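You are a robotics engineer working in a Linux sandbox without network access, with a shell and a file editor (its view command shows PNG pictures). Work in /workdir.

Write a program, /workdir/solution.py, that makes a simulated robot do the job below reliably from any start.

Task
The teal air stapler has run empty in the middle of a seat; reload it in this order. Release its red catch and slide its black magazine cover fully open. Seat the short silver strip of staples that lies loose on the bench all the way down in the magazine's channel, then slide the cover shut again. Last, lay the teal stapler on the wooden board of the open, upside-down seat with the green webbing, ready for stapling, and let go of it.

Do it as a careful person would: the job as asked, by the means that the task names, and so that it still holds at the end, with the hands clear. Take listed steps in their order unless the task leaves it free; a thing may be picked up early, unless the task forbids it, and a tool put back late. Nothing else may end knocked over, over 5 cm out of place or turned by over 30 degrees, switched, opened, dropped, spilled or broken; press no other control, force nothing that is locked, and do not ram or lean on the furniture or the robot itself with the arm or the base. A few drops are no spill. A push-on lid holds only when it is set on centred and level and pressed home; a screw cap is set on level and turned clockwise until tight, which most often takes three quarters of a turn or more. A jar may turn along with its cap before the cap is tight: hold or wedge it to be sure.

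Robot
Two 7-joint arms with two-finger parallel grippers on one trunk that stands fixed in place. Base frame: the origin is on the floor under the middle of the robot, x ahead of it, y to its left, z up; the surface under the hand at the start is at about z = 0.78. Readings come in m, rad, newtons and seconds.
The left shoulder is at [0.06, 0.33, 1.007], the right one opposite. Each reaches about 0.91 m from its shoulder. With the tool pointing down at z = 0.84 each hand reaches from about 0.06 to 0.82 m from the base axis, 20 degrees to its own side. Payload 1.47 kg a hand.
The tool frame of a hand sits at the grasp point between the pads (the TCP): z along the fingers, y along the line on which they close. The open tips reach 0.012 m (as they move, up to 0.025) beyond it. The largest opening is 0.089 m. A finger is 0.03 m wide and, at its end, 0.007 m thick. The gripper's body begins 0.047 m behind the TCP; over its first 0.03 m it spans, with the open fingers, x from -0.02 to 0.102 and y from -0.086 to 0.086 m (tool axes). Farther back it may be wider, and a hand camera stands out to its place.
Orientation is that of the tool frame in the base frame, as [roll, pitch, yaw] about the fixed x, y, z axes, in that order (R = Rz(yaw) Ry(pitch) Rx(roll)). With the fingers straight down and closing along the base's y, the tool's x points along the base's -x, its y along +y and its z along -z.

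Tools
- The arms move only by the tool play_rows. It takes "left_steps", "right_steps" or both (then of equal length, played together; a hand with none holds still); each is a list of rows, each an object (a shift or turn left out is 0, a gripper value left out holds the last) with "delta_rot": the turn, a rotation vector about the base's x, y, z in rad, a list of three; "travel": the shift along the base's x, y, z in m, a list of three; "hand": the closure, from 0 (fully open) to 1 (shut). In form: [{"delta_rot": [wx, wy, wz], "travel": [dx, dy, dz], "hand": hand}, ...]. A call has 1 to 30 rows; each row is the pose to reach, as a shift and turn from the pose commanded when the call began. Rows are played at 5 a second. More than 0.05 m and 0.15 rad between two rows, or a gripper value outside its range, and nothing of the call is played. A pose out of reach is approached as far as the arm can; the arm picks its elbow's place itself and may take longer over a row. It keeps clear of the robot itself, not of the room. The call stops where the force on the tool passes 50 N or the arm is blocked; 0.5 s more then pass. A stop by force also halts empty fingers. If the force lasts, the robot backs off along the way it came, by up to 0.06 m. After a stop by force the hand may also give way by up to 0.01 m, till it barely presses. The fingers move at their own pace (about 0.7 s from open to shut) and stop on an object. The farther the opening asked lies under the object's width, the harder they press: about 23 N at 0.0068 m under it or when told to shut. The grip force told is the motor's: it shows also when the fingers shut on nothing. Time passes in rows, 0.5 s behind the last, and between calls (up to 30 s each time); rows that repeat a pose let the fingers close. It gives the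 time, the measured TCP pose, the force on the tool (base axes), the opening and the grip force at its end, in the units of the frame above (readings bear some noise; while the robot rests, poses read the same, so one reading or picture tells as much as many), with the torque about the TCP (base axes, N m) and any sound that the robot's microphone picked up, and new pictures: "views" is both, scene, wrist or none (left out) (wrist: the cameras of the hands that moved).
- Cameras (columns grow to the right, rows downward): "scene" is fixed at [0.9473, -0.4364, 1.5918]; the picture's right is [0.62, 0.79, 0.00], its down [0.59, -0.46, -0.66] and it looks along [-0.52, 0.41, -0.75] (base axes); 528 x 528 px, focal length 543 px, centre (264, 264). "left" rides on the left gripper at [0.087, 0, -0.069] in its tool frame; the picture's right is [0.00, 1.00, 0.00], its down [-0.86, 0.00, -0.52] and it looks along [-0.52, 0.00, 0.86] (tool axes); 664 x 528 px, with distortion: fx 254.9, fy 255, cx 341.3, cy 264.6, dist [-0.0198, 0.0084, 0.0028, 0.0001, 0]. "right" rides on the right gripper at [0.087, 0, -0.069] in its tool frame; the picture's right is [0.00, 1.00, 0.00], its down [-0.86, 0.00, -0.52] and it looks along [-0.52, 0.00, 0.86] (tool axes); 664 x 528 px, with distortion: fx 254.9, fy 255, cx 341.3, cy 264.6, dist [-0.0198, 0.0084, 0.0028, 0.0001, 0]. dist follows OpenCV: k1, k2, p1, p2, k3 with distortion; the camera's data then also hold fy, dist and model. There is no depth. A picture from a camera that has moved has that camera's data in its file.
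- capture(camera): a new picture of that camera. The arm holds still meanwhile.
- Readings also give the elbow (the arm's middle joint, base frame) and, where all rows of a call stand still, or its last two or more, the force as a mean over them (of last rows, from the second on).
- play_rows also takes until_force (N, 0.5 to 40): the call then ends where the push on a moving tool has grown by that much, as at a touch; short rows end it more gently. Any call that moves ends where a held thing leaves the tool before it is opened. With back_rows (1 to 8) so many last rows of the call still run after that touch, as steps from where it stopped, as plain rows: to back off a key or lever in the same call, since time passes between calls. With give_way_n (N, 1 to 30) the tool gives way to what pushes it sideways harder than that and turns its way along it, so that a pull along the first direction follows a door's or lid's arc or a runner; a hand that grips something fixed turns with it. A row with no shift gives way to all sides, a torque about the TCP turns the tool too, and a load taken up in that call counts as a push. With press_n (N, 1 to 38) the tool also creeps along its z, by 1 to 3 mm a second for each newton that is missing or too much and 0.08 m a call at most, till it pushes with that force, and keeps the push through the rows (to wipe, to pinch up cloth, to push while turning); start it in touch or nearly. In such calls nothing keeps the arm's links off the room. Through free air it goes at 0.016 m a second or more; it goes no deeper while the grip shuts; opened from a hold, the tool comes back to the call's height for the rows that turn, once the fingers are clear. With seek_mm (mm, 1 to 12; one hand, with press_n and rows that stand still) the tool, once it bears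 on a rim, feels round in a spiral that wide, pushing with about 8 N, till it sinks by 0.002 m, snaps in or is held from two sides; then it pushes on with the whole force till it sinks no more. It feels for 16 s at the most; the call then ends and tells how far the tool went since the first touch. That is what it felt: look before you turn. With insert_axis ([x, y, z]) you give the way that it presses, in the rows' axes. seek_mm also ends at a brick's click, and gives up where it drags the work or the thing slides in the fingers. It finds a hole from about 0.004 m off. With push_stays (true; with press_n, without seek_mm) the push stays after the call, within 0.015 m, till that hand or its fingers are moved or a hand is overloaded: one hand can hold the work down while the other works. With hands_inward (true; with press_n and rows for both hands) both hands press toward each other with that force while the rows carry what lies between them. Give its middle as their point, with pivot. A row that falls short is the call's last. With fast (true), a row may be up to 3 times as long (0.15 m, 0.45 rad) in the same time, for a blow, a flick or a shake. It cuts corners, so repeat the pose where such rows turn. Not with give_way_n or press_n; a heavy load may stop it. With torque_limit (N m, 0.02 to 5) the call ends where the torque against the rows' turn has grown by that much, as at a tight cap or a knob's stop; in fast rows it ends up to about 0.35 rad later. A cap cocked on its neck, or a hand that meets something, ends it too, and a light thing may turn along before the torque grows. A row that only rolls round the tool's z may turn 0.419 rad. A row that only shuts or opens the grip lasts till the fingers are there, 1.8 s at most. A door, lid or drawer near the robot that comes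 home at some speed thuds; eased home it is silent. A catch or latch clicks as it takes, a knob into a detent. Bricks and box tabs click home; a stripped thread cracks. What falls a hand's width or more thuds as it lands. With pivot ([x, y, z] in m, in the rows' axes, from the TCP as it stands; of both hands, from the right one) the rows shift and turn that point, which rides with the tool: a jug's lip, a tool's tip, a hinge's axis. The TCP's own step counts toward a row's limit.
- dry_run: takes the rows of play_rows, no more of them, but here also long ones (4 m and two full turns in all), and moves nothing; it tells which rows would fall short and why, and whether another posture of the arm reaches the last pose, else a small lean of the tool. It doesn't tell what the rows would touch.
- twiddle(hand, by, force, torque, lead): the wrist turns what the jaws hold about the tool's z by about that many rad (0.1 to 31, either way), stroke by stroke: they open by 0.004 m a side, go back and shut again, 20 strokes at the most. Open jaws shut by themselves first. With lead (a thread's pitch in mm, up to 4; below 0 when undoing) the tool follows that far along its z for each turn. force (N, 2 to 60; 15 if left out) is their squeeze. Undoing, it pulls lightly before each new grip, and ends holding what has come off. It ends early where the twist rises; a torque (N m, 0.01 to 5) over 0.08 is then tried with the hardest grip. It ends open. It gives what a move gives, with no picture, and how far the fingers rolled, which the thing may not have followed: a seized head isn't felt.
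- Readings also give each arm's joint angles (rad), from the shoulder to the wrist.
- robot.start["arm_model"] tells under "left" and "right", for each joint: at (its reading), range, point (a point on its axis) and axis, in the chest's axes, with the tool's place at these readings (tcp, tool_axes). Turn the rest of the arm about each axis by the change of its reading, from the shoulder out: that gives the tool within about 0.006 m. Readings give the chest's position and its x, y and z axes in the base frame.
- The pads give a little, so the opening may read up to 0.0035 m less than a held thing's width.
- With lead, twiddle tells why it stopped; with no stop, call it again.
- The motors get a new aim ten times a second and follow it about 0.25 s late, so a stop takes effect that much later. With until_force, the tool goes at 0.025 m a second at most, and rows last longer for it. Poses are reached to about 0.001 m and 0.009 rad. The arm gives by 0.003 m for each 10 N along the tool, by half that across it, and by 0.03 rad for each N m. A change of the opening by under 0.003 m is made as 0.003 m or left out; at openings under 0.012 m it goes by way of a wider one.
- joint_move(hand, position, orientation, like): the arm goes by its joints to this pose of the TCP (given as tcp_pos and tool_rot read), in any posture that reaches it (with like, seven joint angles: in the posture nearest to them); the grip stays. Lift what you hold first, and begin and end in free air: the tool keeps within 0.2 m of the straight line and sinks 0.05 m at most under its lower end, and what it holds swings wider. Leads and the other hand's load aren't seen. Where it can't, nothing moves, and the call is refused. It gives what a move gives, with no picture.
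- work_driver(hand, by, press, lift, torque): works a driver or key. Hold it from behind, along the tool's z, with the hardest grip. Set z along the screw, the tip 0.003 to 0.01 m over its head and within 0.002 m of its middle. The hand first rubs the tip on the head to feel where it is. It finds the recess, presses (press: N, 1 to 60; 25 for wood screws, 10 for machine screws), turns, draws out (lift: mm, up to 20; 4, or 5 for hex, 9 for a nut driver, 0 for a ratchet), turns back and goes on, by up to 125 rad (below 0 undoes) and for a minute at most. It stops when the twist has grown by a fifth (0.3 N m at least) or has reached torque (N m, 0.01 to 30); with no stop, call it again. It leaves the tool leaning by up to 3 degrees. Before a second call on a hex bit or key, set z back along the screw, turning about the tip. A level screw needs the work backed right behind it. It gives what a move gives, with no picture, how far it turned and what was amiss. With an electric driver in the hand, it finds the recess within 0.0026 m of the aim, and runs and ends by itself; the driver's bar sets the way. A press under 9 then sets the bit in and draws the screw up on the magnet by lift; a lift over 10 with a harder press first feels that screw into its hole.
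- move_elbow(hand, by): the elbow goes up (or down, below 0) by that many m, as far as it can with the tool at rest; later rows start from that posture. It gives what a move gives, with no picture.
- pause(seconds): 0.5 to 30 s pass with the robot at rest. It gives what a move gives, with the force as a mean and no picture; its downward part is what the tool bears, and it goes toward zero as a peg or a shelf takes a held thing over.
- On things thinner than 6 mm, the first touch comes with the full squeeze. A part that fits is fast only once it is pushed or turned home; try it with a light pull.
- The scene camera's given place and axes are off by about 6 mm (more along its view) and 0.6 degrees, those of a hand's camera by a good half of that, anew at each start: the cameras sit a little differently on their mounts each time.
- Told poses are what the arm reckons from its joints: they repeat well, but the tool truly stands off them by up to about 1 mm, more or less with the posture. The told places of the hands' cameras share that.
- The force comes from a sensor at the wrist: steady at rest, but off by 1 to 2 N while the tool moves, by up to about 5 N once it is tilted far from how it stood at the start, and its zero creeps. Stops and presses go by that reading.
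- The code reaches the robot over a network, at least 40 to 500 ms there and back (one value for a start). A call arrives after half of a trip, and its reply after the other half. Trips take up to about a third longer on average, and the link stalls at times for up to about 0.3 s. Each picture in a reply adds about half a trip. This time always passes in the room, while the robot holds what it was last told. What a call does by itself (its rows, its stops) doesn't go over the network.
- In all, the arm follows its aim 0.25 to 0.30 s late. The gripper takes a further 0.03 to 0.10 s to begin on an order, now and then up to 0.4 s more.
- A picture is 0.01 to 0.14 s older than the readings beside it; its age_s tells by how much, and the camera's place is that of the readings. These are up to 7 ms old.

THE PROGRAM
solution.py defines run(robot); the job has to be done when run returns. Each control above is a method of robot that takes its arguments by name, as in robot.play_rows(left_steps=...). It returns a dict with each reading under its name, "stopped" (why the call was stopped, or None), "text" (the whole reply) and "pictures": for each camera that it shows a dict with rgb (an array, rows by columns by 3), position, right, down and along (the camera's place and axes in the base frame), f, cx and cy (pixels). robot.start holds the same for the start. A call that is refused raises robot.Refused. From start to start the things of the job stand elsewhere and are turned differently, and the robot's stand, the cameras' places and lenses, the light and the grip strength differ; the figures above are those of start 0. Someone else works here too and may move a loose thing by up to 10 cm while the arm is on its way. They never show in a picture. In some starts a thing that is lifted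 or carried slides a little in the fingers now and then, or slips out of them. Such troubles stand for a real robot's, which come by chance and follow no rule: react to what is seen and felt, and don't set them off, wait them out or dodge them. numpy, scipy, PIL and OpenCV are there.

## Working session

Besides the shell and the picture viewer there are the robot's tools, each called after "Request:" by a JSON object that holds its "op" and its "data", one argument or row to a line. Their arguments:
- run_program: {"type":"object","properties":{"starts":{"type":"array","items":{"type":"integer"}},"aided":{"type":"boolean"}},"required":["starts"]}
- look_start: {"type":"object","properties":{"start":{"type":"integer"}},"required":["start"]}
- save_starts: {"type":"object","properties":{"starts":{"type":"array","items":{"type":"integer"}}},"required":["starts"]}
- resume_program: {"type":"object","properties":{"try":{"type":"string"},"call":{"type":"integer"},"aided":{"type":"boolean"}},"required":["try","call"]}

Start 0 reads:
time_s: 0.0
left_tcp_pos: [0.4614, 0.0374, 1.0144]
left_tool_rot: [3.141, 0.0, 3.141]
left_force: [0.0, 0.0, 0.0]
left_torque: [0.0, 0.0, 0.0]
left_width: 0.0887
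left_gripper_force: 0.2
left_joint angles: [0.422, 0.066, 0.215, 1.829, -0.016, 1.248, -2.499]
left_elbow: [0.1199, 0.2909, 1.2959]
right_tcp_pos: [0.3491, -0.303, 1.0984]
right_tool_rot: [3.141, -0.002, 3.14]
right_force: [0.0, 0.0, 0.0]
right_torque: [0.0, 0.0, 0.0]
right_width: 0.0887
right_gripper_force: 0.2
right_joint angles: [1.286, -0.949, -0.658, 2.173, -0.531, 1.773, -2.395]
right_elbow: [0.031, -0.5441, 1.2122]
chest position: [-0.0001, 0.0, 1.0072]
chest axes: [[1.0, -0.0002, 0.0], [0.0002, 1.0, 0.0], [0.0, 0.0, 1.0]]
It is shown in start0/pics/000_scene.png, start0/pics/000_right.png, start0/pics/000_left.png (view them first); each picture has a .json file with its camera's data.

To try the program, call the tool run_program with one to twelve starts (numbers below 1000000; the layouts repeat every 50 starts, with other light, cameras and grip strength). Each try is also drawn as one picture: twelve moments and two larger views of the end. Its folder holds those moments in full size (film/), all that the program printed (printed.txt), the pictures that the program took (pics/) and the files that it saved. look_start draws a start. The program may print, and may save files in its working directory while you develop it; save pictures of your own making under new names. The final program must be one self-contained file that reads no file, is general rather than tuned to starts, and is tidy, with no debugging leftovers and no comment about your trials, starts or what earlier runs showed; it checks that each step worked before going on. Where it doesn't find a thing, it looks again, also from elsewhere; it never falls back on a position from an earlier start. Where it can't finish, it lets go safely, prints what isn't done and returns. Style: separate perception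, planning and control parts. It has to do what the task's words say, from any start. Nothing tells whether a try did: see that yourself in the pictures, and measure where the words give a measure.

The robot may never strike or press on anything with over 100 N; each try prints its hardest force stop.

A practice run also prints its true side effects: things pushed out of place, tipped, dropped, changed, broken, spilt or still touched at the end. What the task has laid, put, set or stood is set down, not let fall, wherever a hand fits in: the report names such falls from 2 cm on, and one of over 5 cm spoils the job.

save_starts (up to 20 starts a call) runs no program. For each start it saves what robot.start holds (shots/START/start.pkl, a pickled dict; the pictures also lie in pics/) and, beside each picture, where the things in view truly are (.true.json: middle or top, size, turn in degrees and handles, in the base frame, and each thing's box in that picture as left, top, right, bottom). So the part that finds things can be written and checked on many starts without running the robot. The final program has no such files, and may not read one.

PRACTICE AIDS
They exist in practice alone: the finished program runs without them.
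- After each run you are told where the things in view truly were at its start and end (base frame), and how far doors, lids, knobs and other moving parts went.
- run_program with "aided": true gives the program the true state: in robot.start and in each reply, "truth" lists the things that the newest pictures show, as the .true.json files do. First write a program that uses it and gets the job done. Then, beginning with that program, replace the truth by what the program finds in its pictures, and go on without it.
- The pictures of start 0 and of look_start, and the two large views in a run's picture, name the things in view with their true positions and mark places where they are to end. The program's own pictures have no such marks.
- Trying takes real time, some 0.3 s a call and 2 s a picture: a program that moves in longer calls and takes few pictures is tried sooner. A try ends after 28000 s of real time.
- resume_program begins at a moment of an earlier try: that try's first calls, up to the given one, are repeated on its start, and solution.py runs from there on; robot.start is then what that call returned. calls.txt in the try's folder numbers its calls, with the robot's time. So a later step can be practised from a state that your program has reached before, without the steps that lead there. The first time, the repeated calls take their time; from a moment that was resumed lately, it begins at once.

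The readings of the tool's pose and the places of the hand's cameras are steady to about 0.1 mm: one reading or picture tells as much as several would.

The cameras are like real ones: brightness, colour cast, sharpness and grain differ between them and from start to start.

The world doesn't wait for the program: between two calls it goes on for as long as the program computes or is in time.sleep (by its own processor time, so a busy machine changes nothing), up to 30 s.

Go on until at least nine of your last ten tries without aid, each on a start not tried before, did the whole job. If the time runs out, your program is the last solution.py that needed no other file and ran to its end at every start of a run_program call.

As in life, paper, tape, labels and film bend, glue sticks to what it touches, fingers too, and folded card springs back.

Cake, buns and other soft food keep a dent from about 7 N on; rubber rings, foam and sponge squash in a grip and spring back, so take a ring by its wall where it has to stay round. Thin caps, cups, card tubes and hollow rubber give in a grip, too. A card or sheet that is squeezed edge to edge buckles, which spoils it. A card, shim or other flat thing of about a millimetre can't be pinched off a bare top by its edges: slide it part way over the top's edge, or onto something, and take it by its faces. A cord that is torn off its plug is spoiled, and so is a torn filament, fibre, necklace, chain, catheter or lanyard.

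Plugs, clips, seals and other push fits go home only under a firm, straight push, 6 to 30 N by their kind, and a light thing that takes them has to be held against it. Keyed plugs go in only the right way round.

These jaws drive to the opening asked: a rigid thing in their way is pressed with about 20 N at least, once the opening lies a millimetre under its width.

```bash
cd /workdir; ls -laR . | head -50; cat start0/pics/*.json
```

```text
.:
total 16
drwxr-xr-x  4 agent agent 4096 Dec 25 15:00 .
drwxr-xr-x 22 root  root  4096 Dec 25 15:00 ..
drwxr-xr-x  2 agent agent 4096 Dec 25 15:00 pics
drwxr-xr-x  3 agent agent 4096 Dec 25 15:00 start0

./pics:
total 8
drwxr-xr-x 2 agent agent 4096 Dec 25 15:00 .
drwxr-xr-x 4 agent agent 4096 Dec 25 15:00 ..

./start0:
total 12
drwxr-xr-x 3 agent agent 4096 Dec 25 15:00 .
drwxr-xr-x 4 agent agent 4096 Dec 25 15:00 ..
drwxr-xr-x 2 agent agent 4096 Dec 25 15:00 pics

./start0/pics:
total 1476
drwxr-xr-x 2 agent agent   4096 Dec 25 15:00 .
drwxr-xr-x 3 agent agent   4096 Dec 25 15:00 ..
-rw-r--r-- 1 agent agent    274 Jan  1  1970 000_left.json
-rw-r--r-- 1 agent agent 516361 Jan  1  1970 000_left.png
-rw-r--r-- 1 agent agent    275 Jan  1  1970 000_right.json
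-rw-r--r-- 1 agent agent 544950 Jan  1  1970 000_right.png
-rw-r--r-- 1 agent agent    198 Jan  1  1970 000_scene.json
-rw-r--r-- 1 agent agent 419112 Jan  1  1970 000_scene.png
{"position": [0.375, 0.0371, 1.0826], "right": [-0.0002, 1.0, -0.0002], "down": [0.8564, 0.0003, 0.5163], "along": [0.5163, -0.0001, -0.8564], "f": 254.9, "cx": 341.3, "cy": 264.6, "fy": 255.0, "dist": [-0.0198, 0.0084, 0.0028, 0.0001, 0], "model": "radial", "age_s": 0.033}{"position": [0.2623, -0.3029, 1.1676], "right": [0.0012, 1.0, 0.0001], "down": [0.8573, -0.0012, 0.5148], "along": [0.5148, -0.0005, -0.8573], "f": 254.9, "cx": 341.3, "cy": 264.6, "fy": 255.0, "dist": [-0.0198, 0.0084, 0.0028, 0.0001, 0], "model": "radial", "age_s": 0.032}{"position": [0.9473, -0.4364, 1.5918], "right": [0.6178, 0.7863, 0.0], "down": [0.5875, -0.4615, -0.6647], "along": [-0.5227, 0.4107, -0.7471], "f": 542.6, "cx": 264.0, "cy": 264.0, "age_s": 0.116}
```

View /workdir/start0/pics/000_scene.png

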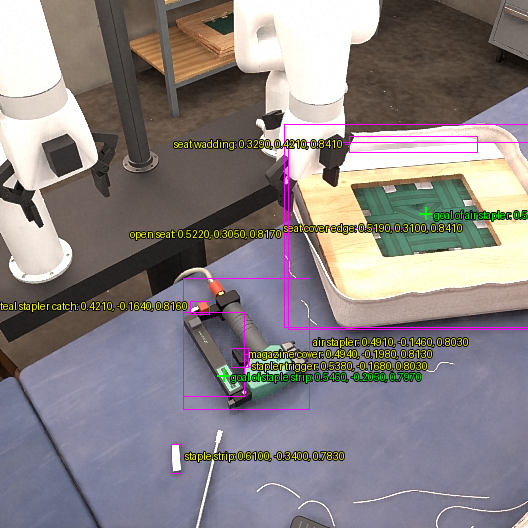

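View /workdir/start0/pics/000_left.png

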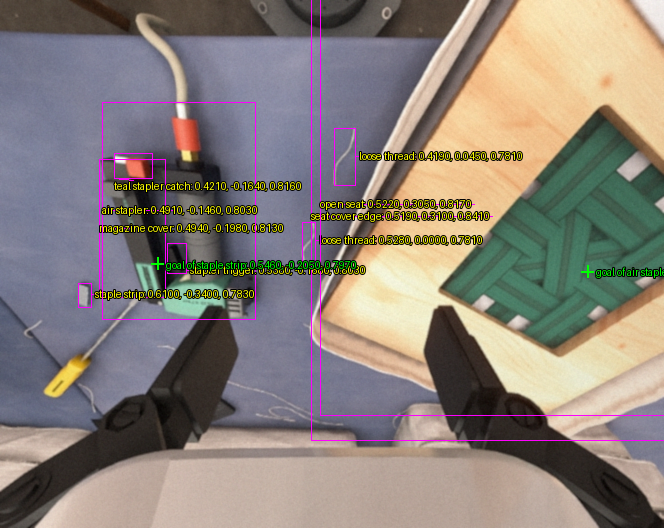

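View /workdir/start0/pics/000_right.png

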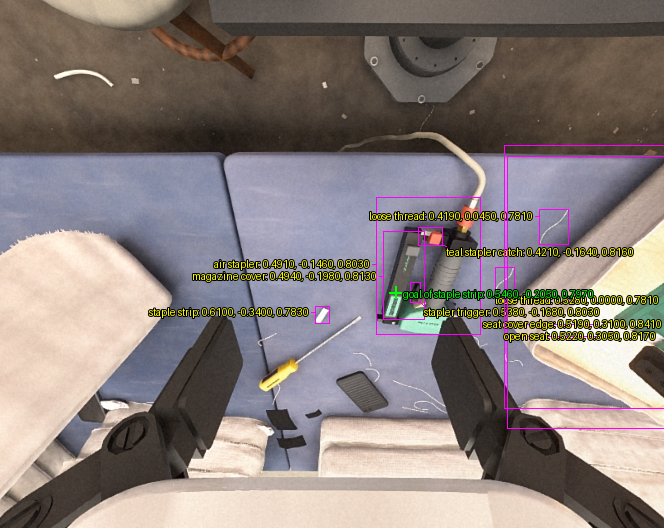

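Request:
{"op": "save_starts", "data": {
  "starts": [0,1,2,3,4,5,6,7,8,9,10,11,12,13,14,15,16,17,18,19]
}}

```text
shots/0: start.pkl, pics/000_scene.true.json, pics/000_right.true.json, pics/000_left.true.json
shots/1: start.pkl, pics/000_scene.true.json, pics/000_right.true.json, pics/000_left.true.json
shots/2: start.pkl, pics/000_scene.true.json, pics/000_right.true.json, pics/000_left.true.json
shots/3: start.pkl, pics/000_scene.true.json, pics/000_right.true.json, pics/000_left.true.json
shots/4: start.pkl, pics/000_scene.true.json, pics/000_right.true.json, pics/000_left.true.json
shots/5: start.pkl, pics/000_scene.true.json, pics/000_right.true.json, pics/000_left.true.json
shots/6: start.pkl, pics/000_scene.true.json, pics/000_right.true.json, pics/000_left.true.json
shots/7: start.pkl, pics/000_scene.true.json, pics/000_right.true.json, pics/000_left.true.json
shots/8: start.pkl, pics/000_scene.true.json, pics/000_right.true.json, pics/000_left.true.json
shots/9: start.pkl, pics/000_scene.true.json, pics/000_right.true.json, pics/000_left.true.json
shots/10: start.pkl, pics/000_scene.true.json, pics/000_right.true.json, pics/000_left.true.json
shots/11: start.pkl, pics/000_scene.true.json, pics/000_right.true.json, pics/000_left.true.json
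shots/12: start.pkl, pics/000_scene.true.json, pics/000_right.true.json, pics/000_left.true.json
shots/13: start.pkl, pics/000_scene.true.json, pics/000_right.true.json, pics/000_left.true.json
shots/14: start.pkl, pics/000_scene.true.json, pics/000_right.true.json, pics/000_left.true.json
shots/15: start.pkl, pics/000_scene.true.json, pics/000_right.true.json, pics/000_left.true.json
shots/16: start.pkl, pics/000_scene.true.json, pics/000_right.true.json, pics/000_left.true.json
shots/17: start.pkl, pics/000_scene.true.json, pics/000_right.true.json, pics/000_left.true.json
shots/18: start.pkl, pics/000_scene.true.json, pics/000_right.true.json, pics/000_left.true.json
shots/19: start.pkl, pics/000_scene.true.json, pics/000_right.true.json, pics/000_left.true.json
```

```bash
cd /workdir; ls -R shots | head -40; nproc; free -g; python3 -c "import cv2, scipy, numpy; print(cv2.__version__, scipy.__version__, numpy.__version__)"; pip list 2>/dev/null | head -80
```

```text
shots:
0
1
10
11
12
13
14
15
16
17
18
19
2
3
4
5
6
7
8
9

shots/0:
pics
start.pkl

shots/0/pics:
000_left.json
000_left.png
000_left.true.json
000_right.json
000_right.png
000_right.true.json
000_scene.json
000_scene.png
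000_scene.true.json

shots/1:
pics
start.pkl
2
               total        used        free      shared  buff/cache   available
Mem:               3           0           3           0           0           3
Swap:              0           0           0
4.12.0 1.16.1 2.3.5
```

```bash
cd /workdir; python3 -m json.tool shots/0/pics/000_scene.true.json | python3 -c "
import sys,json
d=json.load(sys.stdin)
print(type(d))
for x in (d if isinstance(d,list) else d.items()): print(x)
"; python3 -c "
import pickle
d=pickle.load(open('shots/0/start.pkl','rb'))
for k,v in d.items():
    if k=='pictures':
        for c,p in v.items(): print(c,{a:(b.shape if a=='rgb' else b) for a,b in p.items()})
    else: print(k,v)
"; python3 -c "import matplotlib; print(matplotlib.__version__)"; python3 -c "import torch"; python3 -c "import sklearn"; python3 --version; which gcc
```

```text
<class 'dict'>
('time_s', 0.0)
('things', [{'name': 'magazine cover', 'centre': [0.494, -0.198, 0.813], 'handles': [[0.444, -0.192, 0.82]], 'moves': 'slides', 'axis': [-0.99, 0.13, 0.0], 'now': 0.0, 'shut_open': [0.0, 0.095], 'box': [183, 312, 244, 396]}, {'name': 'staple strip', 'centre': [0.61, -0.34, 0.783], 'size': [0.04, 0.012, 0.006], 'yaw': -28.0, 'tilt': 0, 'foot_top_z': [0.78, 0.786], 'box': [171, 444, 181, 473]}, {'name': 'teal stapler magazine', 'top': [0.546, -0.205, 0.797], 'size': [0.093, 0.009], 'yaw': 173.0}, {'name': 'air stapler', 'centre': [0.491, -0.146, 0.803], 'size': [0.253, 0.144, 0.046], 'yaw': 173.0, 'tilt': 0, 'foot_top_z': [0.78, 0.826], 'box': [183, 278, 309, 409]}, {'name': 'board of the open seat', 'top': [0.524, 0.308, 0.85], 'size': [0.42, 0.4], 'yaw': -121.0}, {'name': 'loose thread', 'centre': [0.419, 0.045, 0.781], 'corners': [[0.45, 0.036, 0.781], [0.39, 0.057, 0.781], [0.39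, 0.057, 0.781], [0.45, 0.036, 0.781]], 'top_z': 0.781}, {'name': 'loose thread', 'centre': [0.528, 0.0, 0.781], 'corners': [[0.558, -0.007, 0.781], [0.497, 0.008, 0.781], [0.497, 0.008, 0.781], [0.558, -0.007, 0.781]], 'top_z': 0.781}, {'name': 'teal stapler catch', 'centre': [0.421, -0.164, 0.816], 'handles': [[0.423, -0.161, 0.82]], 'moves': 'slides', 'axis': [0.13, 0.99, 0.0], 'now': -0.0, 'shut_open': [0.0, 0.01], 'box': [190, 301, 209, 314]}, {'name': 'stapler trigger', 'centre': [0.538, -0.168, 0.803], 'moves': 'turns', 'axis': [0.0, 0.0, -1.0], 'pivot': [0.556, -0.165, 0.803], 'now': -0.0, 'shut_open': [0.0, 17.0], 'box': [231, 348, 248, 367]}, {'name': 'seat cover edge', 'centre': [0.519, 0.31, 0.841], 'corners': [[0.817, 0.398, 0.886], [0.455, 0.628, 0.882], [0.201, 0.213, 0.882], [0.59, 0.012, 0.885]], 'top_z': 0.887, 'own_corners': [[0.455, 0.628, 0.882], [0.201, 0.213, 0.882], [0.59, 0.012, 0.885], [0.819, 0.388, 0.886]], 'lies_open': 0.36, 'box': [284, 124, 528, 327]}, {'name': 'open seat', 'centre': [0.522, 0.305, 0.817], 'size': [0.482, 0.43, 0.074], 'yaw': -121.0, 'tilt': 0, 'foot_top_z': [0.78, 0.854], 'box': [288, 142, 528, 329]}, {'name': 'seat wadding', 'centre': [0.329, 0.421, 0.841], 'corners': [[0.443, 0.589, 0.829], [0.431, 0.597, 0.848], [0.219, 0.251, 0.851], [0.231, 0.243, 0.829]], 'top_z': 0.856, 'own_corners': [[0.405, 0.57, 0.852], [0.231, 0.3, 0.854], [0.231, 0.243, 0.829], [0.443, 0.589, 0.829]], 'lies_open': 0.86, 'box': [349, 136, 477, 152]}])
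stopped None
text time_s: 0.0
left_tcp_pos: [0.4614, 0.0374, 1.0144]
left_tool_rot: [3.141, 0.0, 3.141]
left_force: [0.0, 0.0, 0.0]
left_torque: [0.0, 0.0, 0.0]
left_width: 0.0887
left_gripper_force: 0.2
left_joint angles: [0.422, 0.066, 0.215, 1.829, -0.016, 1.248, -2.499]
left_elbow: [0.1199, 0.2909, 1.2959]
right_tcp_pos: [0.3491, -0.303, 1.0984]
right_tool_rot: [3.141, -0.002, 3.14]
right_force: [0.0, 0.0, 0.0]
right_torque: [0.0, 0.0, 0.0]
right_width: 0.0887
right_gripper_force: 0.2
right_joint angles: [1.286, -0.949, -0.658, 2.173, -0.531, 1.773, -2.395]
right_elbow: [0.031, -0.5441, 1.2122]
chest position: [-0.0001, 0.0, 1.0072]
chest axes: [[1.0, -0.0002, 0.0], [0.0002, 1.0, 0.0], [0.0, 0.0, 1.0]]
time_s 0.0
left_tcp_pos [0.4614, 0.0374, 1.0144]
left_tool_rot [3.141, 0.0, 3.141]
left_force [0.0, 0.0, 0.0]
left_torque [0.0, 0.0, 0.0]
left_width 0.0887
left_gripper_force 0.2
left_joint angles [0.422, 0.066, 0.215, 1.829, -0.016, 1.248, -2.499]
left_elbow [0.1199, 0.2909, 1.2959]
right_tcp_pos [0.3491, -0.303, 1.0984]
right_tool_rot [3.141, -0.002, 3.14]
right_force [0.0, 0.0, 0.0]
right_torque [0.0, 0.0, 0.0]
right_width 0.0887
right_gripper_force 0.2
right_joint angles [1.286, -0.949, -0.658, 2.173, -0.531, 1.773, -2.395]
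right_elbow [0.031, -0.5441, 1.2122]
chest position [-0.0001, 0.0, 1.0072]
chest axes [[1.0, -0.0002, 0.0], [0.0002, 1.0, 0.0], [0.0, 0.0, 1.0]]
scene {'position': array([ 0.9473, -0.4364,  1.5918]), 'right': array([0.6178, 0.7863, 0.    ]), 'down': array([ 0.5875, -0.4615, -0.6647]), 'along': array([-0.5227,  0.4107, -0.7471]), 'f': 542.6, 'cx': 264.0, 'cy': 264.0, 'age_s': 0.116, 'rgb': (528, 528, 3)}
right {'position': array([ 0.2623, -0.3029,  1.1676]), 'right': array([1.2e-03, 1.0e+00, 1.0e-04]), 'down': array([ 0.8573, -0.0012,  0.5148]), 'along': array([ 5.148e-01, -5.000e-04, -8.573e-01]), 'f': 254.9, 'cx': 341.3, 'cy': 264.6, 'fy': 255.0, 'dist': array([-0.0198,  0.0084,  0.0028,  0.0001,  0.    ]), 'model': 'radial', 'age_s': 0.032, 'rgb': (528, 664, 3)}
left {'position': array([0.375 , 0.0371, 1.0826]), 'right': array([-2.e-04,  1.e+00, -2.e-04]), 'down': array([8.564e-01, 3.000e-04, 5.163e-01]), 'along': array([ 5.163e-01, -1.000e-04, -8.564e-01]), 'f': 254.9, 'cx': 341.3, 'cy': 264.6, 'fy': 255.0, 'dist': array([-0.0198,  0.0084,  0.0028,  0.0001,  0.    ]), 'model': 'radial', 'age_s': 0.033, 'rgb': (528, 664, 3)}
arm_model {'left': {'at': [0.42185, 0.06615, 0.2152, 1.82841, -0.01501, 1.24826, -2.50018], 'range': [[-3.05433, 3.05433], [-2.02458, 2.05949], [-3.05433, 3.05433], [-0.05236, 3.15905], [-3.05433, 3.05433], [-1.65806, 3.10669], [-3.05433, 3.05433]], 'point': [[0.06, 0.33, 0.0], [0.06, 0.33, 0.0], [0.0777, 0.3221, 0.2924], [0.1198, 0.2909, 0.289], [0.4005, 0.0828, 0.2541], [0.4005, 0.0828, 0.2541], [0.4614, 0.0373, 0.1571]], 'axis': [[0.0, 0.0, -1.0], [0.4094, 0.9123, 0.0], [-0.0603, 0.0271, -0.9978], [0.5944, 0.8041, -0.0141], [-0.7601, 0.5675, 0.3166], [0.5983, 0.8013, 0.0002], [-0.0005, 0.0001, 1.0]], 'slides': [False, False, False, False, False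, False, False], 'tcp': [0.4615, 0.0373, 0.0073], 'tool_axes': [[-1.0, -0.0001, -0.0005], [-0.0001, 1.0, -0.0001], [0.0005, -0.0001, -1.0]]}, 'right': {'at': [1.28561, -0.94859, -0.65729, 2.17346, -0.53023, 1.77308, -2.39389], 'range': [[-3.05433, 3.05433], [-2.02458, 2.05949], [-3.05433, 3.05433], [-0.05236, 3.15905], [-3.05433, 3.05433], [-1.65806, 3.10669], [-3.05433, 3.05433]], 'point': [[0.06, -0.33, 0.0], [0.06, -0.33, 0.0], [-0.007, -0.5585, 0.1708], [0.0306, -0.5443, 0.2045], [0.2939, -0.3543, 0.3383], [0.2939, -0.3543, 0.3383], [0.3495, -0.3027, 0.2412]], 'axis': [[0.0, 0.0, 1.0], [-0.9596, 0.2813, 0.0], [-0.2286, -0.7798, 0.5828], [-0.6595, 0.5644, 0.4965], [0.7195, 0.6652, 0.1995], [-0.679, 0.7341, 0.0011], [-0.0018, -0.0001, -1.0]], 'slides': [False, False, False, False, False, False, False], 'tcp': [0.3493, -0.3027, 0.0914], 'tool_axes': [[-1.0, 0.0012, 0.0018], [0.0012, 1.0, -0.0001], [-0.0018, -0.0001, -1.0]]}}
Python 3.13.15Traceback (most recent call last):
  File "<string>", line 1, in <module>
    import matplotlib; print(matplotlib.__version__)
    ^^^^^^^^^^^^^^^^^
ModuleNotFoundError: No module named 'matplotlib'
Traceback (most recent call last):
  File "<string>", line 1, in <module>
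    import torch
ModuleNotFoundError: No module named 'torch'
Traceback (most recent call last):
  File "<string>", line 1, in <module>
    import sklearn
ModuleNotFoundError: No module named 'sklearn'
which: no gcc in (/usr/local/sbin:/usr/local/bin:/usr/sbin:/usr/bin:/sbin:/bin)
```

Request:
{"op": "save_starts", "data": {
  "starts": [20,21,22,23,24,25,26,27,28,29]
}}

```text
shots/20: start.pkl, pics/000_scene.true.json, pics/000_right.true.json, pics/000_left.true.json
shots/21: start.pkl, pics/000_scene.true.json, pics/000_right.true.json, pics/000_left.true.json
shots/22: start.pkl, pics/000_scene.true.json, pics/000_right.true.json, pics/000_left.true.json
shots/23: start.pkl, pics/000_scene.true.json, pics/000_right.true.json, pics/000_left.true.json
shots/24: start.pkl, pics/000_scene.true.json, pics/000_right.true.json, pics/000_left.true.json
shots/25: start.pkl, pics/000_scene.true.json, pics/000_right.true.json, pics/000_left.true.json
shots/26: start.pkl, pics/000_scene.true.json, pics/000_right.true.json, pics/000_left.true.json
shots/27: start.pkl, pics/000_scene.true.json, pics/000_right.true.json, pics/000_left.true.json
shots/28: start.pkl, pics/000_scene.true.json, pics/000_right.true.json, pics/000_left.true.json
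shots/29: start.pkl, pics/000_scene.true.json, pics/000_right.true.json, pics/000_left.true.json
```

```bash
cd /workdir; mkdir -p dev; cat > dev/mont.py <<'E'
import pickle,sys,json,numpy as np,cv2
def load(s): return pickle.load(open(f'/workdir/shots/{s}/start.pkl','rb'))
def truth(s):
    T={}
    for c in ('scene','left','right'):
        for t in json.load(open(f'/workdir/shots/{s}/pics/000_{c}.true.json'))['things']:
            T.setdefault(t['name'],t)
    return T
if __name__=='__main__':
    cam=sys.argv[1]; ss=list(map(int,sys.argv[2:]))
    ims=[]
    for s in ss:
        im=load(s)[cam]['rgb'][:,:,::-1].copy()
        cv2.putText(im,str(s),(5,25),0,0.9,(0,255,255),2); ims.append(im)
    n=3
    while len(ims)%n: ims.append(ims[0]*0)
    cv2.imwrite('/workdir/dev/m.png',np.vstack([np.hstack(ims[i:i+n]) for i in range(0,len(ims),n)]))
E
python3 dev/mont.py scene 0 1 2 3 4 5 6 7 8; python3 -c "
import sys; sys.path.insert(0,'dev')
from mont import *
for s in range(30):
    T=truth(s); d=load(s)
    a=T['air stapler']; st=T.get('staple strip'); b=T['board of the open seat']; m=T.get('teal stapler magazine')
    print(s,'stap',a['centre'],a['size'],a['yaw'],'| strip',st and (st['centre'],st['size'],st['yaw']),'| board',b['top'],b['size'],b['yaw'],'| mag',m and (m['top'],m['size']))
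for s in range(30):
    T=truth(s); d=load(s)
    print(s,d['left_tcp_pos'],d['right_tcp_pos'],d['chest position'],d['scene']['position'],[k for k in T if k not in truth(0)])
"
```

```text
0 stap [0.491, -0.146, 0.803] [0.253, 0.144, 0.046] 173.0 | strip ([0.61, -0.34, 0.783], [0.04, 0.012, 0.006], -28.0) | board [0.524, 0.308, 0.85] [0.42, 0.4] -121.0 | mag ([0.546, -0.205, 0.797], [0.093, 0.009])
1 stap [0.488, -0.154, 0.803] [0.253, 0.144, 0.046] -170.0 | strip ([0.66, -0.34, 0.783], [0.04, 0.012, 0.006], -28.0) | board [0.574, 0.308, 0.85] [0.42, 0.4] -121.0 | mag ([0.558, -0.193, 0.797], [0.093, 0.009])
2 stap [0.475, -0.317, 0.803] [0.253, 0.144, 0.046] -121.0 | strip ([0.66, -0.34, 0.783], [0.04, 0.012, 0.006], -28.0) | board [0.574, 0.308, 0.85] [0.42, 0.4] -121.0 | mag ([0.551, -0.291, 0.797], [0.093, 0.009])
3 stap [0.639, -0.125, 0.803] [0.253, 0.144, 0.046] 11.0 | strip ([0.71, -0.34, 0.783], [0.04, 0.012, 0.006], -28.0) | board [0.624, 0.308, 0.85] [0.42, 0.4] -121.0 | mag ([0.568, -0.087, 0.797], [0.093, 0.009])
4 stap [0.526, -0.222, 0.803] [0.253, 0.144, 0.046] -111.0 | strip ([0.71, -0.34, 0.783], [0.04, 0.012, 0.006], -28.0) | board [0.624, 0.308, 0.85] [0.42, 0.4] -121.0 | mag ([0.595, -0.182, 0.797], [0.093, 0.009])
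5 stap [0.45, -0.394, 0.803] [0.253, 0.144, 0.046] -96.0 | strip ([0.66, -0.39, 0.783], [0.04, 0.012, 0.006], -28.0) | board [0.574, 0.258, 0.85] [0.42, 0.4] -121.0 | mag ([0.507, -0.338, 0.797], [0.093, 0.009])
6 stap [0.607, -0.161, 0.803] [0.253, 0.144, 0.046] -1.0 | strip ([0.66, -0.34, 0.783], [0.04, 0.012, 0.006], -28.0) | board [0.574, 0.308, 0.85] [0.42, 0.4] -121.0 | mag ([0.546, -0.108, 0.797], [0.093, 0.009])
7 stap [0.558, -0.369, 0.803] [0.253, 0.144, 0.046] -98.0 | strip ([0.71, -0.39, 0.783], [0.04, 0.012, 0.006], -28.0) | board [0.624, 0.258, 0.85] [0.42, 0.4] -121.0 | mag ([0.617, -0.314, 0.797], [0.093, 0.009])
8 stap [0.393, -0.206, 0.803] [0.253, 0.144, 0.046] -96.0 | strip ([0.61, -0.34, 0.783], [0.04, 0.012, 0.006], -28.0) | board [0.524, 0.308, 0.85] [0.42, 0.4] -121.0 | mag ([0.45, -0.149, 0.797], [0.093, 0.009])
9 stap [0.411, -0.367, 0.803] [0.253, 0.144, 0.046] -130.0 | strip ([0.61, -0.34, 0.783], [0.04, 0.012, 0.006], -28.0) | board [0.524, 0.308, 0.85] [0.42, 0.4] -121.0 | mag ([0.49, -0.353, 0.797], [0.093, 0.009])
10 stap [0.435, -0.158, 0.803] [0.253, 0.144, 0.046] -90.0 | strip ([0.66, -0.34, 0.783], [0.04, 0.012, 0.006], -28.0) | board [0.574, 0.308, 0.85] [0.42, 0.4] -121.0 | mag ([0.486, -0.096, 0.797], [0.093, 0.009])
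11 stap [0.497, -0.287, 0.803] [0.253, 0.144, 0.046] -72.0 | strip ([0.66, -0.29, 0.783], [0.04, 0.012, 0.006], -28.0) | board [0.574, 0.358, 0.85] [0.42, 0.4] -121.0 | mag ([0.527, -0.212, 0.797], [0.093, 0.009])
12 stap [0.504, -0.289, 0.803] [0.253, 0.144, 0.046] -106.0 | strip ([0.66, -0.34, 0.783], [0.04, 0.012, 0.006], -28.0) | board [0.574, 0.308, 0.85] [0.42, 0.4] -121.0 | mag ([0.57, -0.243, 0.797], [0.093, 0.009])
13 stap [0.637, -0.162, 0.803] [0.253, 0.144, 0.046] -179.0 | strip ([0.66, -0.34, 0.783], [0.04, 0.012, 0.006], -28.0) | board [0.574, 0.308, 0.85] [0.42, 0.4] -121.0 | mag ([0.7, -0.212, 0.797], [0.093, 0.009])
14 stap [0.659, -0.084, 0.803] [0.253, 0.144, 0.046] -176.0 | strip ([0.71, -0.29, 0.783], [0.04, 0.012, 0.006], -28.0) | board [0.624, 0.358, 0.85] [0.42, 0.4] -121.0 | mag ([0.724, -0.131, 0.797], [0.093, 0.009])
15 stap [0.493, -0.249, 0.803] [0.253, 0.144, 0.046] -179.0 | strip ([0.66, -0.34, 0.783], [0.04, 0.012, 0.006], -28.0) | board [0.574, 0.308, 0.85] [0.42, 0.4] -121.0 | mag ([0.555, -0.3, 0.797], [0.093, 0.009])
16 stap [0.426, -0.356, 0.803] [0.253, 0.144, 0.046] -136.0 | strip ([0.61, -0.34, 0.783], [0.04, 0.012, 0.006], -28.0) | board [0.524, 0.308, 0.85] [0.42, 0.4] -121.0 | mag ([0.506, -0.35, 0.797], [0.093, 0.009])
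17 stap [0.508, -0.283, 0.803] [0.253, 0.144, 0.046] -85.0 | strip ([0.66, -0.34, 0.783], [0.04, 0.012, 0.006], -28.0) | board [0.574, 0.308, 0.85] [0.42, 0.4] -121.0 | mag ([0.554, -0.217, 0.797], [0.093, 0.009])
18 stap [0.528, -0.254, 0.803] [0.253, 0.144, 0.046] -168.0 | strip ([0.71, -0.34, 0.783], [0.04, 0.012, 0.006], -28.0) | board [0.624, 0.308, 0.85] [0.42, 0.4] -121.0 | mag ([0.599, -0.291, 0.797], [0.093, 0.009])
19 stap [0.491, -0.135, 0.803] [0.253, 0.144, 0.046] 84.0 | strip ([0.61, -0.29, 0.783], [0.04, 0.012, 0.006], -28.0) | board [0.524, 0.358, 0.85] [0.42, 0.4] -121.0 | mag ([0.434, -0.191, 0.797], [0.093, 0.009])
20 stap [0.436, -0.352, 0.803] [0.253, 0.144, 0.046] -100.0 | strip ([0.66, -0.39, 0.783], [0.04, 0.012, 0.006], -28.0) | board [0.574, 0.258, 0.85] [0.42, 0.4] -121.0 | mag ([0.497, -0.299, 0.797], [0.093, 0.009])
21 stap [0.496, -0.287, 0.803] [0.253, 0.144, 0.046] -103.0 | strip ([0.66, -0.29, 0.783], [0.04, 0.012, 0.006], -28.0) | board [0.574, 0.358, 0.85] [0.42, 0.4] -121.0 | mag ([0.56, -0.238, 0.797], [0.093, 0.009])
22 stap [0.579, -0.329, 0.803] [0.253, 0.144, 0.046] -89.0 | strip ([0.71, -0.39, 0.783], [0.04, 0.012, 0.006], -28.0) | board [0.624, 0.258, 0.85] [0.42, 0.4] -121.0 | mag ([0.628, -0.266, 0.797], [0.093, 0.009])
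23 stap [0.504, -0.261, 0.803] [0.253, 0.144, 0.046] -117.0 | strip ([0.66, -0.34, 0.783], [0.04, 0.012, 0.006], -28.0) | board [0.574, 0.308, 0.85] [0.42, 0.4] -121.0 | mag ([0.578, -0.229, 0.797], [0.093, 0.009])
24 stap [0.491, -0.293, 0.803] [0.253, 0.144, 0.046] -88.0 | strip ([0.71, -0.34, 0.783], [0.04, 0.012, 0.006], -28.0) | board [0.624, 0.308, 0.85] [0.42, 0.4] -121.0 | mag ([0.539, -0.228, 0.797], [0.093, 0.009])
25 stap [0.404, -0.263, 0.803] [0.253, 0.144, 0.046] -124.0 | strip ([0.61, -0.34, 0.783], [0.04, 0.012, 0.006], -28.0) | board [0.524, 0.308, 0.85] [0.42, 0.4] -121.0 | mag ([0.481, -0.24, 0.797], [0.093, 0.009])
26 stap [0.414, -0.258, 0.803] [0.253, 0.144, 0.046] -116.0 | strip ([0.61, -0.34, 0.783], [0.04, 0.012, 0.006], -28.0) | board [0.524, 0.308, 0.85] [0.42, 0.4] -121.0 | mag ([0.487, -0.224, 0.797], [0.093, 0.009])
27 stap [0.494, -0.217, 0.803] [0.253, 0.144, 0.046] -170.0 | strip ([0.66, -0.39, 0.783], [0.04, 0.012, 0.006], -28.0) | board [0.574, 0.258, 0.85] [0.42, 0.4] -121.0 | mag ([0.565, -0.255, 0.797], [0.093, 0.009])
28 stap [0.406, -0.282, 0.803] [0.253, 0.144, 0.046] -63.0 | strip ([0.61, -0.34, 0.783], [0.04, 0.012, 0.006], -28.0) | board [0.524, 0.308, 0.85] [0.42, 0.4] -121.0 | mag ([0.424, -0.203, 0.797], [0.093, 0.009])
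29 stap [0.441, -0.278, 0.803] [0.253, 0.144, 0.046] -93.0 | strip ([0.61, -0.29, 0.783], [0.04, 0.012, 0.006], -28.0) | board [0.524, 0.358, 0.85] [0.42, 0.4] -121.0 | mag ([0.495, -0.219, 0.797], [0.093, 0.009])Traceback (most recent call last):
  File "/workdir/dev/mont.py", line 13, in <module>
    im=load(s)[cam]['rgb'][:,:,::-1].copy()
       ~~~~~~~^^^^^
KeyError: 'scene'
Traceback (most recent call last):
  File "<string>", line 10, in <module>
    print(s,d['left_tcp_pos'],d['right_tcp_pos'],d['chest position'],d['scene']['position'],[k for k in T if k not in truth(0)])
                                                                     ~^^^^^^^^^
KeyError: 'scene'
```

View /workdir/dev/m.png

```text
The path /workdir/dev/m.png does not exist. Please provide a valid path.
```

```bash
cd /workdir; sed -i "s/load(s)\[cam\]/load(s)['pictures'][cam]/" dev/mont.py; python3 dev/mont.py scene 0 1 2 3 4 5 6 7 8; python3 -c "
import sys; sys.path.insert(0,'dev')
from mont import *
for s in range(30):
    T=truth(s); d=load(s)
    print(s,d['left_tcp_pos'],d['right_tcp_pos'],d['chest position'],d['pictures']['scene']['position'],[k for k in T if k not in truth(0)])
"
```

```text
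0 [0.4614, 0.0374, 1.0144] [0.3491, -0.303, 1.0984] [-0.0001, 0.0, 1.0072] [ 0.9473 -0.4364  1.5918] []
1 [0.3888, 0.0415, 1.0648] [0.4112, -0.2915, 1.0258] [-0.0, 0.0001, 1.0071] [1.1448 0.6323 1.9947] []
2 [0.4627, 0.0131, 1.0797] [0.4359, -0.4696, 1.0225] [0.0002, 0.0003, 1.0071] [ 1.0456 -0.6945  1.4527] ['seat standing on its edge', 'flat screwdriver']
3 [0.4525, 0.0966, 1.0346] [0.3445, -0.186, 1.1182] [0.0001, 0.0, 1.007] [1.2387 0.076  1.726 ] []
4 [0.4623, 0.0243, 1.0192] [0.4632, -0.3752, 1.0235] [0.0002, -0.0001, 1.007] [ 1.1088 -0.4545  1.6007] ['flat screwdriver']
5 [0.3883, -0.0513, 1.0811] [0.3599, -0.5298, 1.0853] [-0.0001, -0.0, 1.0069] [ 0.7932 -0.7544  1.6268] []
6 [0.4454, 0.1228, 1.0356] [0.4104, -0.2143, 1.0215] [-0.0, 0.0002, 1.0072] [ 0.9365 -0.3869  1.7218] ['air hose']
7 [0.3915, -0.0198, 1.1115] [0.3891, -0.4339, 1.079] [-0.0, 0.0001, 1.007] [ 0.8711 -0.8258  1.479 ] []
8 [0.3893, 0.0412, 1.077] [0.4297, -0.317, 1.0145] [0.0001, -0.0001, 1.007] [ 1.0137 -0.3381  1.6633] ['flat screwdriver']
9 [0.455, -0.0842, 1.0397] [0.3349, -0.5208, 1.118] [0.0, -0.0001, 1.007] [ 0.9692 -0.3641  1.7983] ['seat standing on its edge']
10 [0.4535, 0.092, 1.0094] [0.3574, -0.293, 1.0911] [-0.0001, 0.0001, 1.0072] [1.1778 0.0508 1.7165] []
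11 [0.4624, 0.0236, 1.0916] [0.369, -0.2789, 1.1125] [0.0, 0.0001, 1.0068] [ 1.115  -0.3022  1.729 ] []
12 [0.4623, -0.0264, 1.0405] [0.3951, -0.4261, 1.0486] [-0.0001, 0.0002, 1.0072] [ 0.8113 -0.7095  1.5452] []
13 [0.3879, 0.0579, 1.1049] [0.4302, -0.287, 1.0515] [-0.0, -0.0, 1.007] [ 1.1742 -0.1019  1.6927] []
14 [0.4294, 0.1725, 1.0327] [0.4197, -0.1949, 1.0595] [-0.0, -0.0, 1.007] [1.0632 0.8101 1.5462] []
15 [0.4624, 0.0163, 1.0551] [0.398, -0.385, 1.0572] [-0.0, 0.0002, 1.007] [1.1262 0.2558 1.6886] []
16 [0.3885, -0.0498, 1.0654] [0.3766, -0.5184, 1.0857] [0.0001, -0.0, 1.007] [ 1.057  -0.5245  1.6331] ['seat standing on its edge']
17 [0.4603, 0.0432, 1.0131] [0.4746, -0.4199, 1.0514] [-0.0001, -0.0001, 1.0071] [ 1.1216 -0.0093  1.7871] ['flat screwdriver', 'seat standing on its edge']
18 [0.4629, 0.0072, 1.0502] [0.4182, -0.4033, 1.0106] [-0.0, 0.0, 1.0071] [ 1.2227 -0.1058  1.6427] []
19 [0.4485, 0.115, 1.0425] [0.4457, -0.2296, 1.0923] [-0.0002, -0.0001, 1.007] [ 1.0015 -0.1299  1.7515] ['flat screwdriver']
20 [0.4624, -0.022, 1.0406] [0.3365, -0.4188, 1.1174] [0.0001, 0.0, 1.0069] [ 0.9215 -0.5692  1.6994] []
21 [0.4624, 0.0243, 1.0257] [0.386, -0.375, 1.1065] [0.0, 0.0001, 1.007] [ 1.03   -0.4431  1.6958] []
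22 [0.4619, -0.022, 1.0956] [0.3415, -0.3708, 1.117] [0.0001, -0.0001, 1.0069] [1.2489 0.2773 1.6878] []
23 [0.5275, 0.0435, 1.021] [0.3584, -0.2928, 1.0909] [0.0, 0.0001, 1.007] [ 1.0067 -0.3187  1.7547] []
24 [0.5004, 0.0188, 1.0636] [0.3619, -0.2885, 1.0925] [0.0001, 0.0001, 1.0071] [1.2226 0.118  1.7549] []
25 [0.3907, -0.0298, 1.0651] [0.4032, -0.4283, 1.0325] [0.0, 0.0001, 1.007] [ 0.7532 -0.5738  1.6753] ['flat screwdriver', 'seat standing on its edge']
26 [0.4627, 0.0034, 1.0762] [0.3342, -0.3986, 1.1187] [0.0001, 0.0001, 1.0069] [ 0.9397 -0.3185  1.756 ] []
27 [0.5217, 0.0278, 1.0125] [0.3651, -0.2836, 1.1108] [0.0001, -0.0001, 1.0067] [ 0.9413 -0.8735  1.7814] []
28 [0.4941, -0.013, 1.045] [0.4698, -0.436, 1.0112] [-0.0, -0.0001, 1.0071] [ 1.0113 -0.4515  1.6623] ['flat screwdriver']
29 [0.3906, 0.0278, 1.0639] [0.3899, -0.3247, 1.0763] [0.0, 0.0001, 1.007] [ 0.9437 -0.6109  1.5364] []
```

View /workdir/dev/m.png

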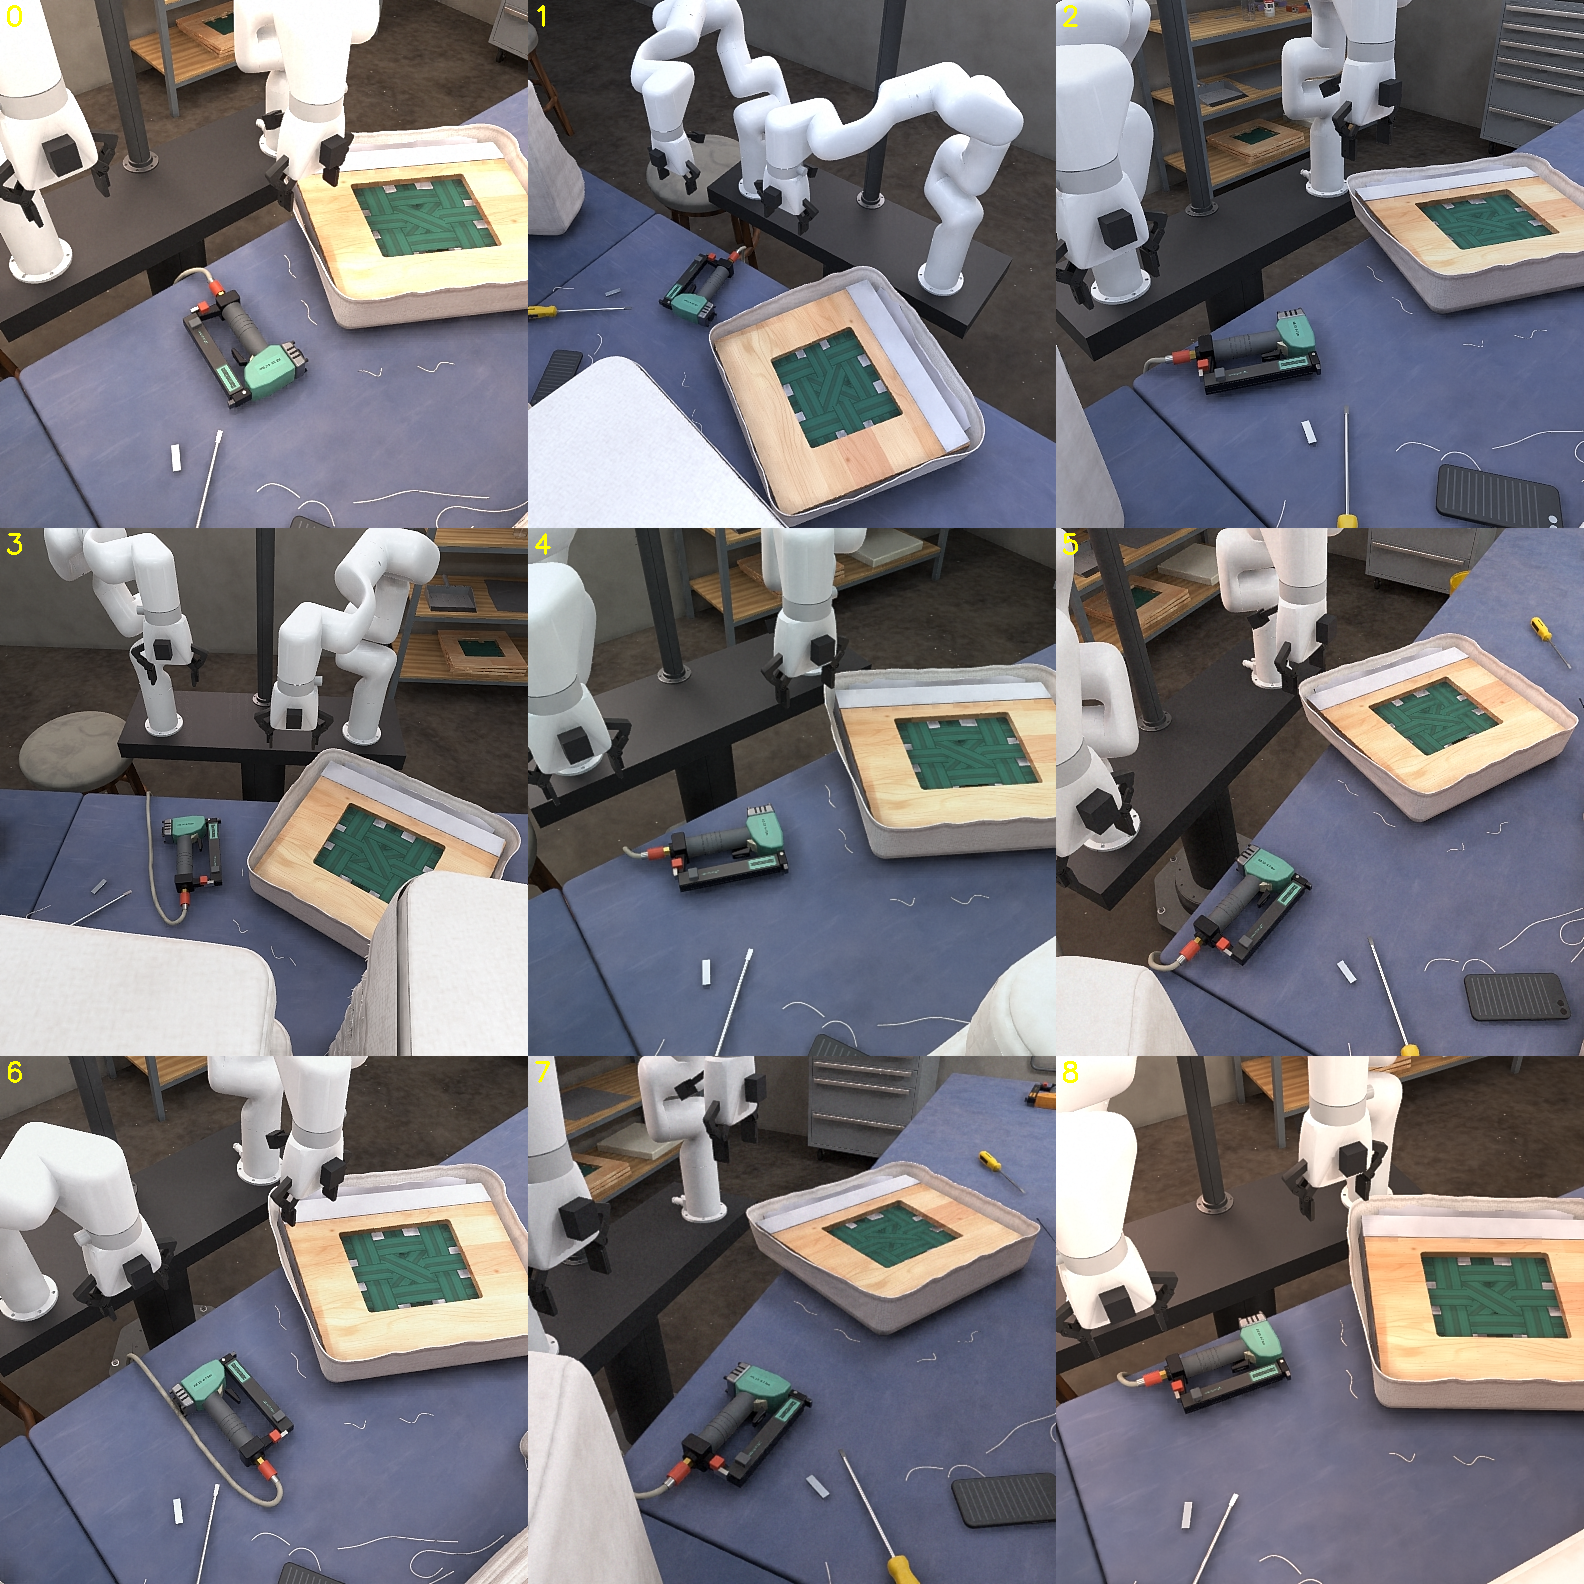

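```bash
cd /workdir; cat > dev/lib.py <<'E'
import numpy as np, cv2, pickle
from scipy.spatial.transform import Rotation as Rot
def rpy(v): return Rot.from_euler('xyz',v).as_matrix()
def Rz(a): return Rot.from_rotvec([0,0,a]).as_matrix()
def down(yaw):
    # tool x (camera side) points along heading yaw
    return Rz(yaw)@np.diag([1.,-1,-1])
CAMP=np.array([0.087,0,-0.069]); CAMA=np.array([-0.5163,0,0.8564])
class Bot:
    def __init__(s,robot):
        s.r=robot; s.last=robot.start
        s.cmd={h:(np.array(robot.start[h+'_tcp_pos']),rpy(robot.start[h+'_tool_rot'])) for h in ('left','right')}
        s.truth={}
        s.note(robot.start)
    def note(s,r):
        s.last=r
        t=r.get('truth')
        if t:
            if isinstance(t,dict): t=t.get('things',sum([v if isinstance(v,list) else v.get('things',[]) for v in t.values() if isinstance(v,(list,dict))],[]))
            for x in t: s.truth[x['name']]=x
        return r
    def pose(s,h): return np.array(s.last[h+'_tcp_pos']),rpy(s.last[h+'_tool_rot'])
    def move(s,h,p=None,R=None,hand=None,step=0.04,rstep=0.13,hold=0,**kw):
        p0,R0=s.cmd[h]
        p=p0 if p is None else np.array(p,float); R=R0 if R is None else R
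        w=Rot.from_matrix(R@R0.T).as_rotvec(); d=p-p0
        n=max(1,int(np.ceil(max(np.linalg.norm(d)/step,np.linalg.norm(w)/rstep))))
        i=0
        while i<n:
            m=min(30-hold,n-i)
            rows=[{'travel':(d*(k+1)/n).tolist(),'delta_rot':(w*(k+1)/n).tolist()} for k in range(m)]
            if i+m==n: rows+= [dict(rows[-1]) for _ in range(hold)]
            if hand is not None:
                for r in rows: r['hand']=hand
            r=s.note(s.r.play_rows(**{h+'_steps':rows},**kw))
            i+=m
            if r['stopped']:
                print('stopped',r['stopped']); s.cmd[h]=s.pose(h); return r
        s.cmd[h]=(p,R)
        return r
    def jmove(s,h,p,R,**kw):
        r=s.note(s.r.joint_move(hand=h,position=list(map(float,p)),orientation=Rot.from_matrix(R).as_euler('xyz').tolist(),**kw))
        s.cmd[h]=(np.array(p,float),R); return r
    def cap(s,c,name=None):
        r=s.r.capture(camera=c); 
        t=s.last; s.note(r)
        if 'left_tcp_pos' not in r: s.last=t
        pic=r['pictures'][c]
        if name: pickle.dump({'pic':pic,'truth':dict(s.truth),'read':{k:v for k,v in s.last.items() if k!='pictures'}},open(name+'.pkl','wb'))
        return pic
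    def brief(s,h):
        r=s.last
        print(h,'t',r['time_s'],'p',r[h+'_tcp_pos'],'rot',r[h+'_tool_rot'],'F',r[h+'_force'],'T',r[h+'_torque'],'w',r[h+'_width'],'g',r[h+'_gripper_force'],'stop',r['stopped'],[l for l in r['text'].split('\n') if not l.startswith(('left_','right_','chest','time'))])
def look_pose(target,heading,tilt,dist):
    # camera stands on the side `heading` of the target, its axis tilted from straight down by tilt
    R=down(heading)
    ax=R[:,1]
    R=Rot.from_rotvec(ax*-(tilt-np.arcsin(0.5163))).as_matrix()@R
    a=R@CAMA
    return np.array(target)-a*dist-R@CAMP,R
E
cat > dev/e1.py <<'E'
def run(robot):
    b=Bot(robot)
    print(robot.start.get('truth'))
    T=b.truth
    a=T['air stapler']; c=np.array(a['centre']); yaw=np.radians(a['yaw']); S=Rz(yaw)
    b.move('left',b.cmd['left'][0]+[0,0.15,0.08])
    k=0
    for tgt,hd,tilt,dist in [(c,np.pi,0,0.2),(T['teal stapler catch']['centre'],np.pi,0.1,0.125),(T['teal stapler magazine']['top'],np.pi,0.1,0.14),(T['magazine cover']['centre'],-np.pi/2,0.7,0.16),(T['teal stapler catch']['centre'],-np.pi/2,0.6,0.16),(T['teal stapler catch']['centre'],np.pi,0.8,0.17),(T['staple strip']['centre'],np.pi,0.54,0.12),(T['staple strip']['centre'],np.pi-0.5,0.9,0.13)]:
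        p,R=look_pose(tgt,hd,tilt,dist)
        print(p,R@CAMA)
        b.move('right',b.cmd['right'][0]*[1,1,0]+[0,0,0.92])
        b.move('right',p*[1,1,0]+[0,0,0.92],R)
        b.move('right',p,R); b.brief('right')
        b.cap('right','v%d'%k); k+=1
    print(b.last['text'])
E
cat dev/lib.py dev/e1.py > solution.py; python3 -c "
exec(open('dev/lib.py').read())
for t in (0,0.54,0.9):
    p,R=look_pose([0,0,0],np.pi,t,0.13); print(p,R@CAMA,R[:,2])
"
```

```text
[ 3.88822550e-02 -4.76170291e-18  2.59888944e-02] [ 4.02415556e-06 -4.92816922e-22 -9.99993325e-01] [-5.16300000e-01  6.32285142e-17 -8.56407794e-01]
[ 1.99878216e-02 -2.44780218e-18  4.22816671e-02] [ 5.14136011e-01 -6.29635021e-17 -8.57700887e-01] [-2.52492165e-03  3.09213721e-19 -9.99996812e-01]
[ 3.81179690e-03 -4.66810487e-19  4.66124725e-02] [ 7.83324182e-01 -9.59295453e-17 -6.21602667e-01] [ 3.49910044e-01 -4.28516216e-17 -9.36783305e-01]
```

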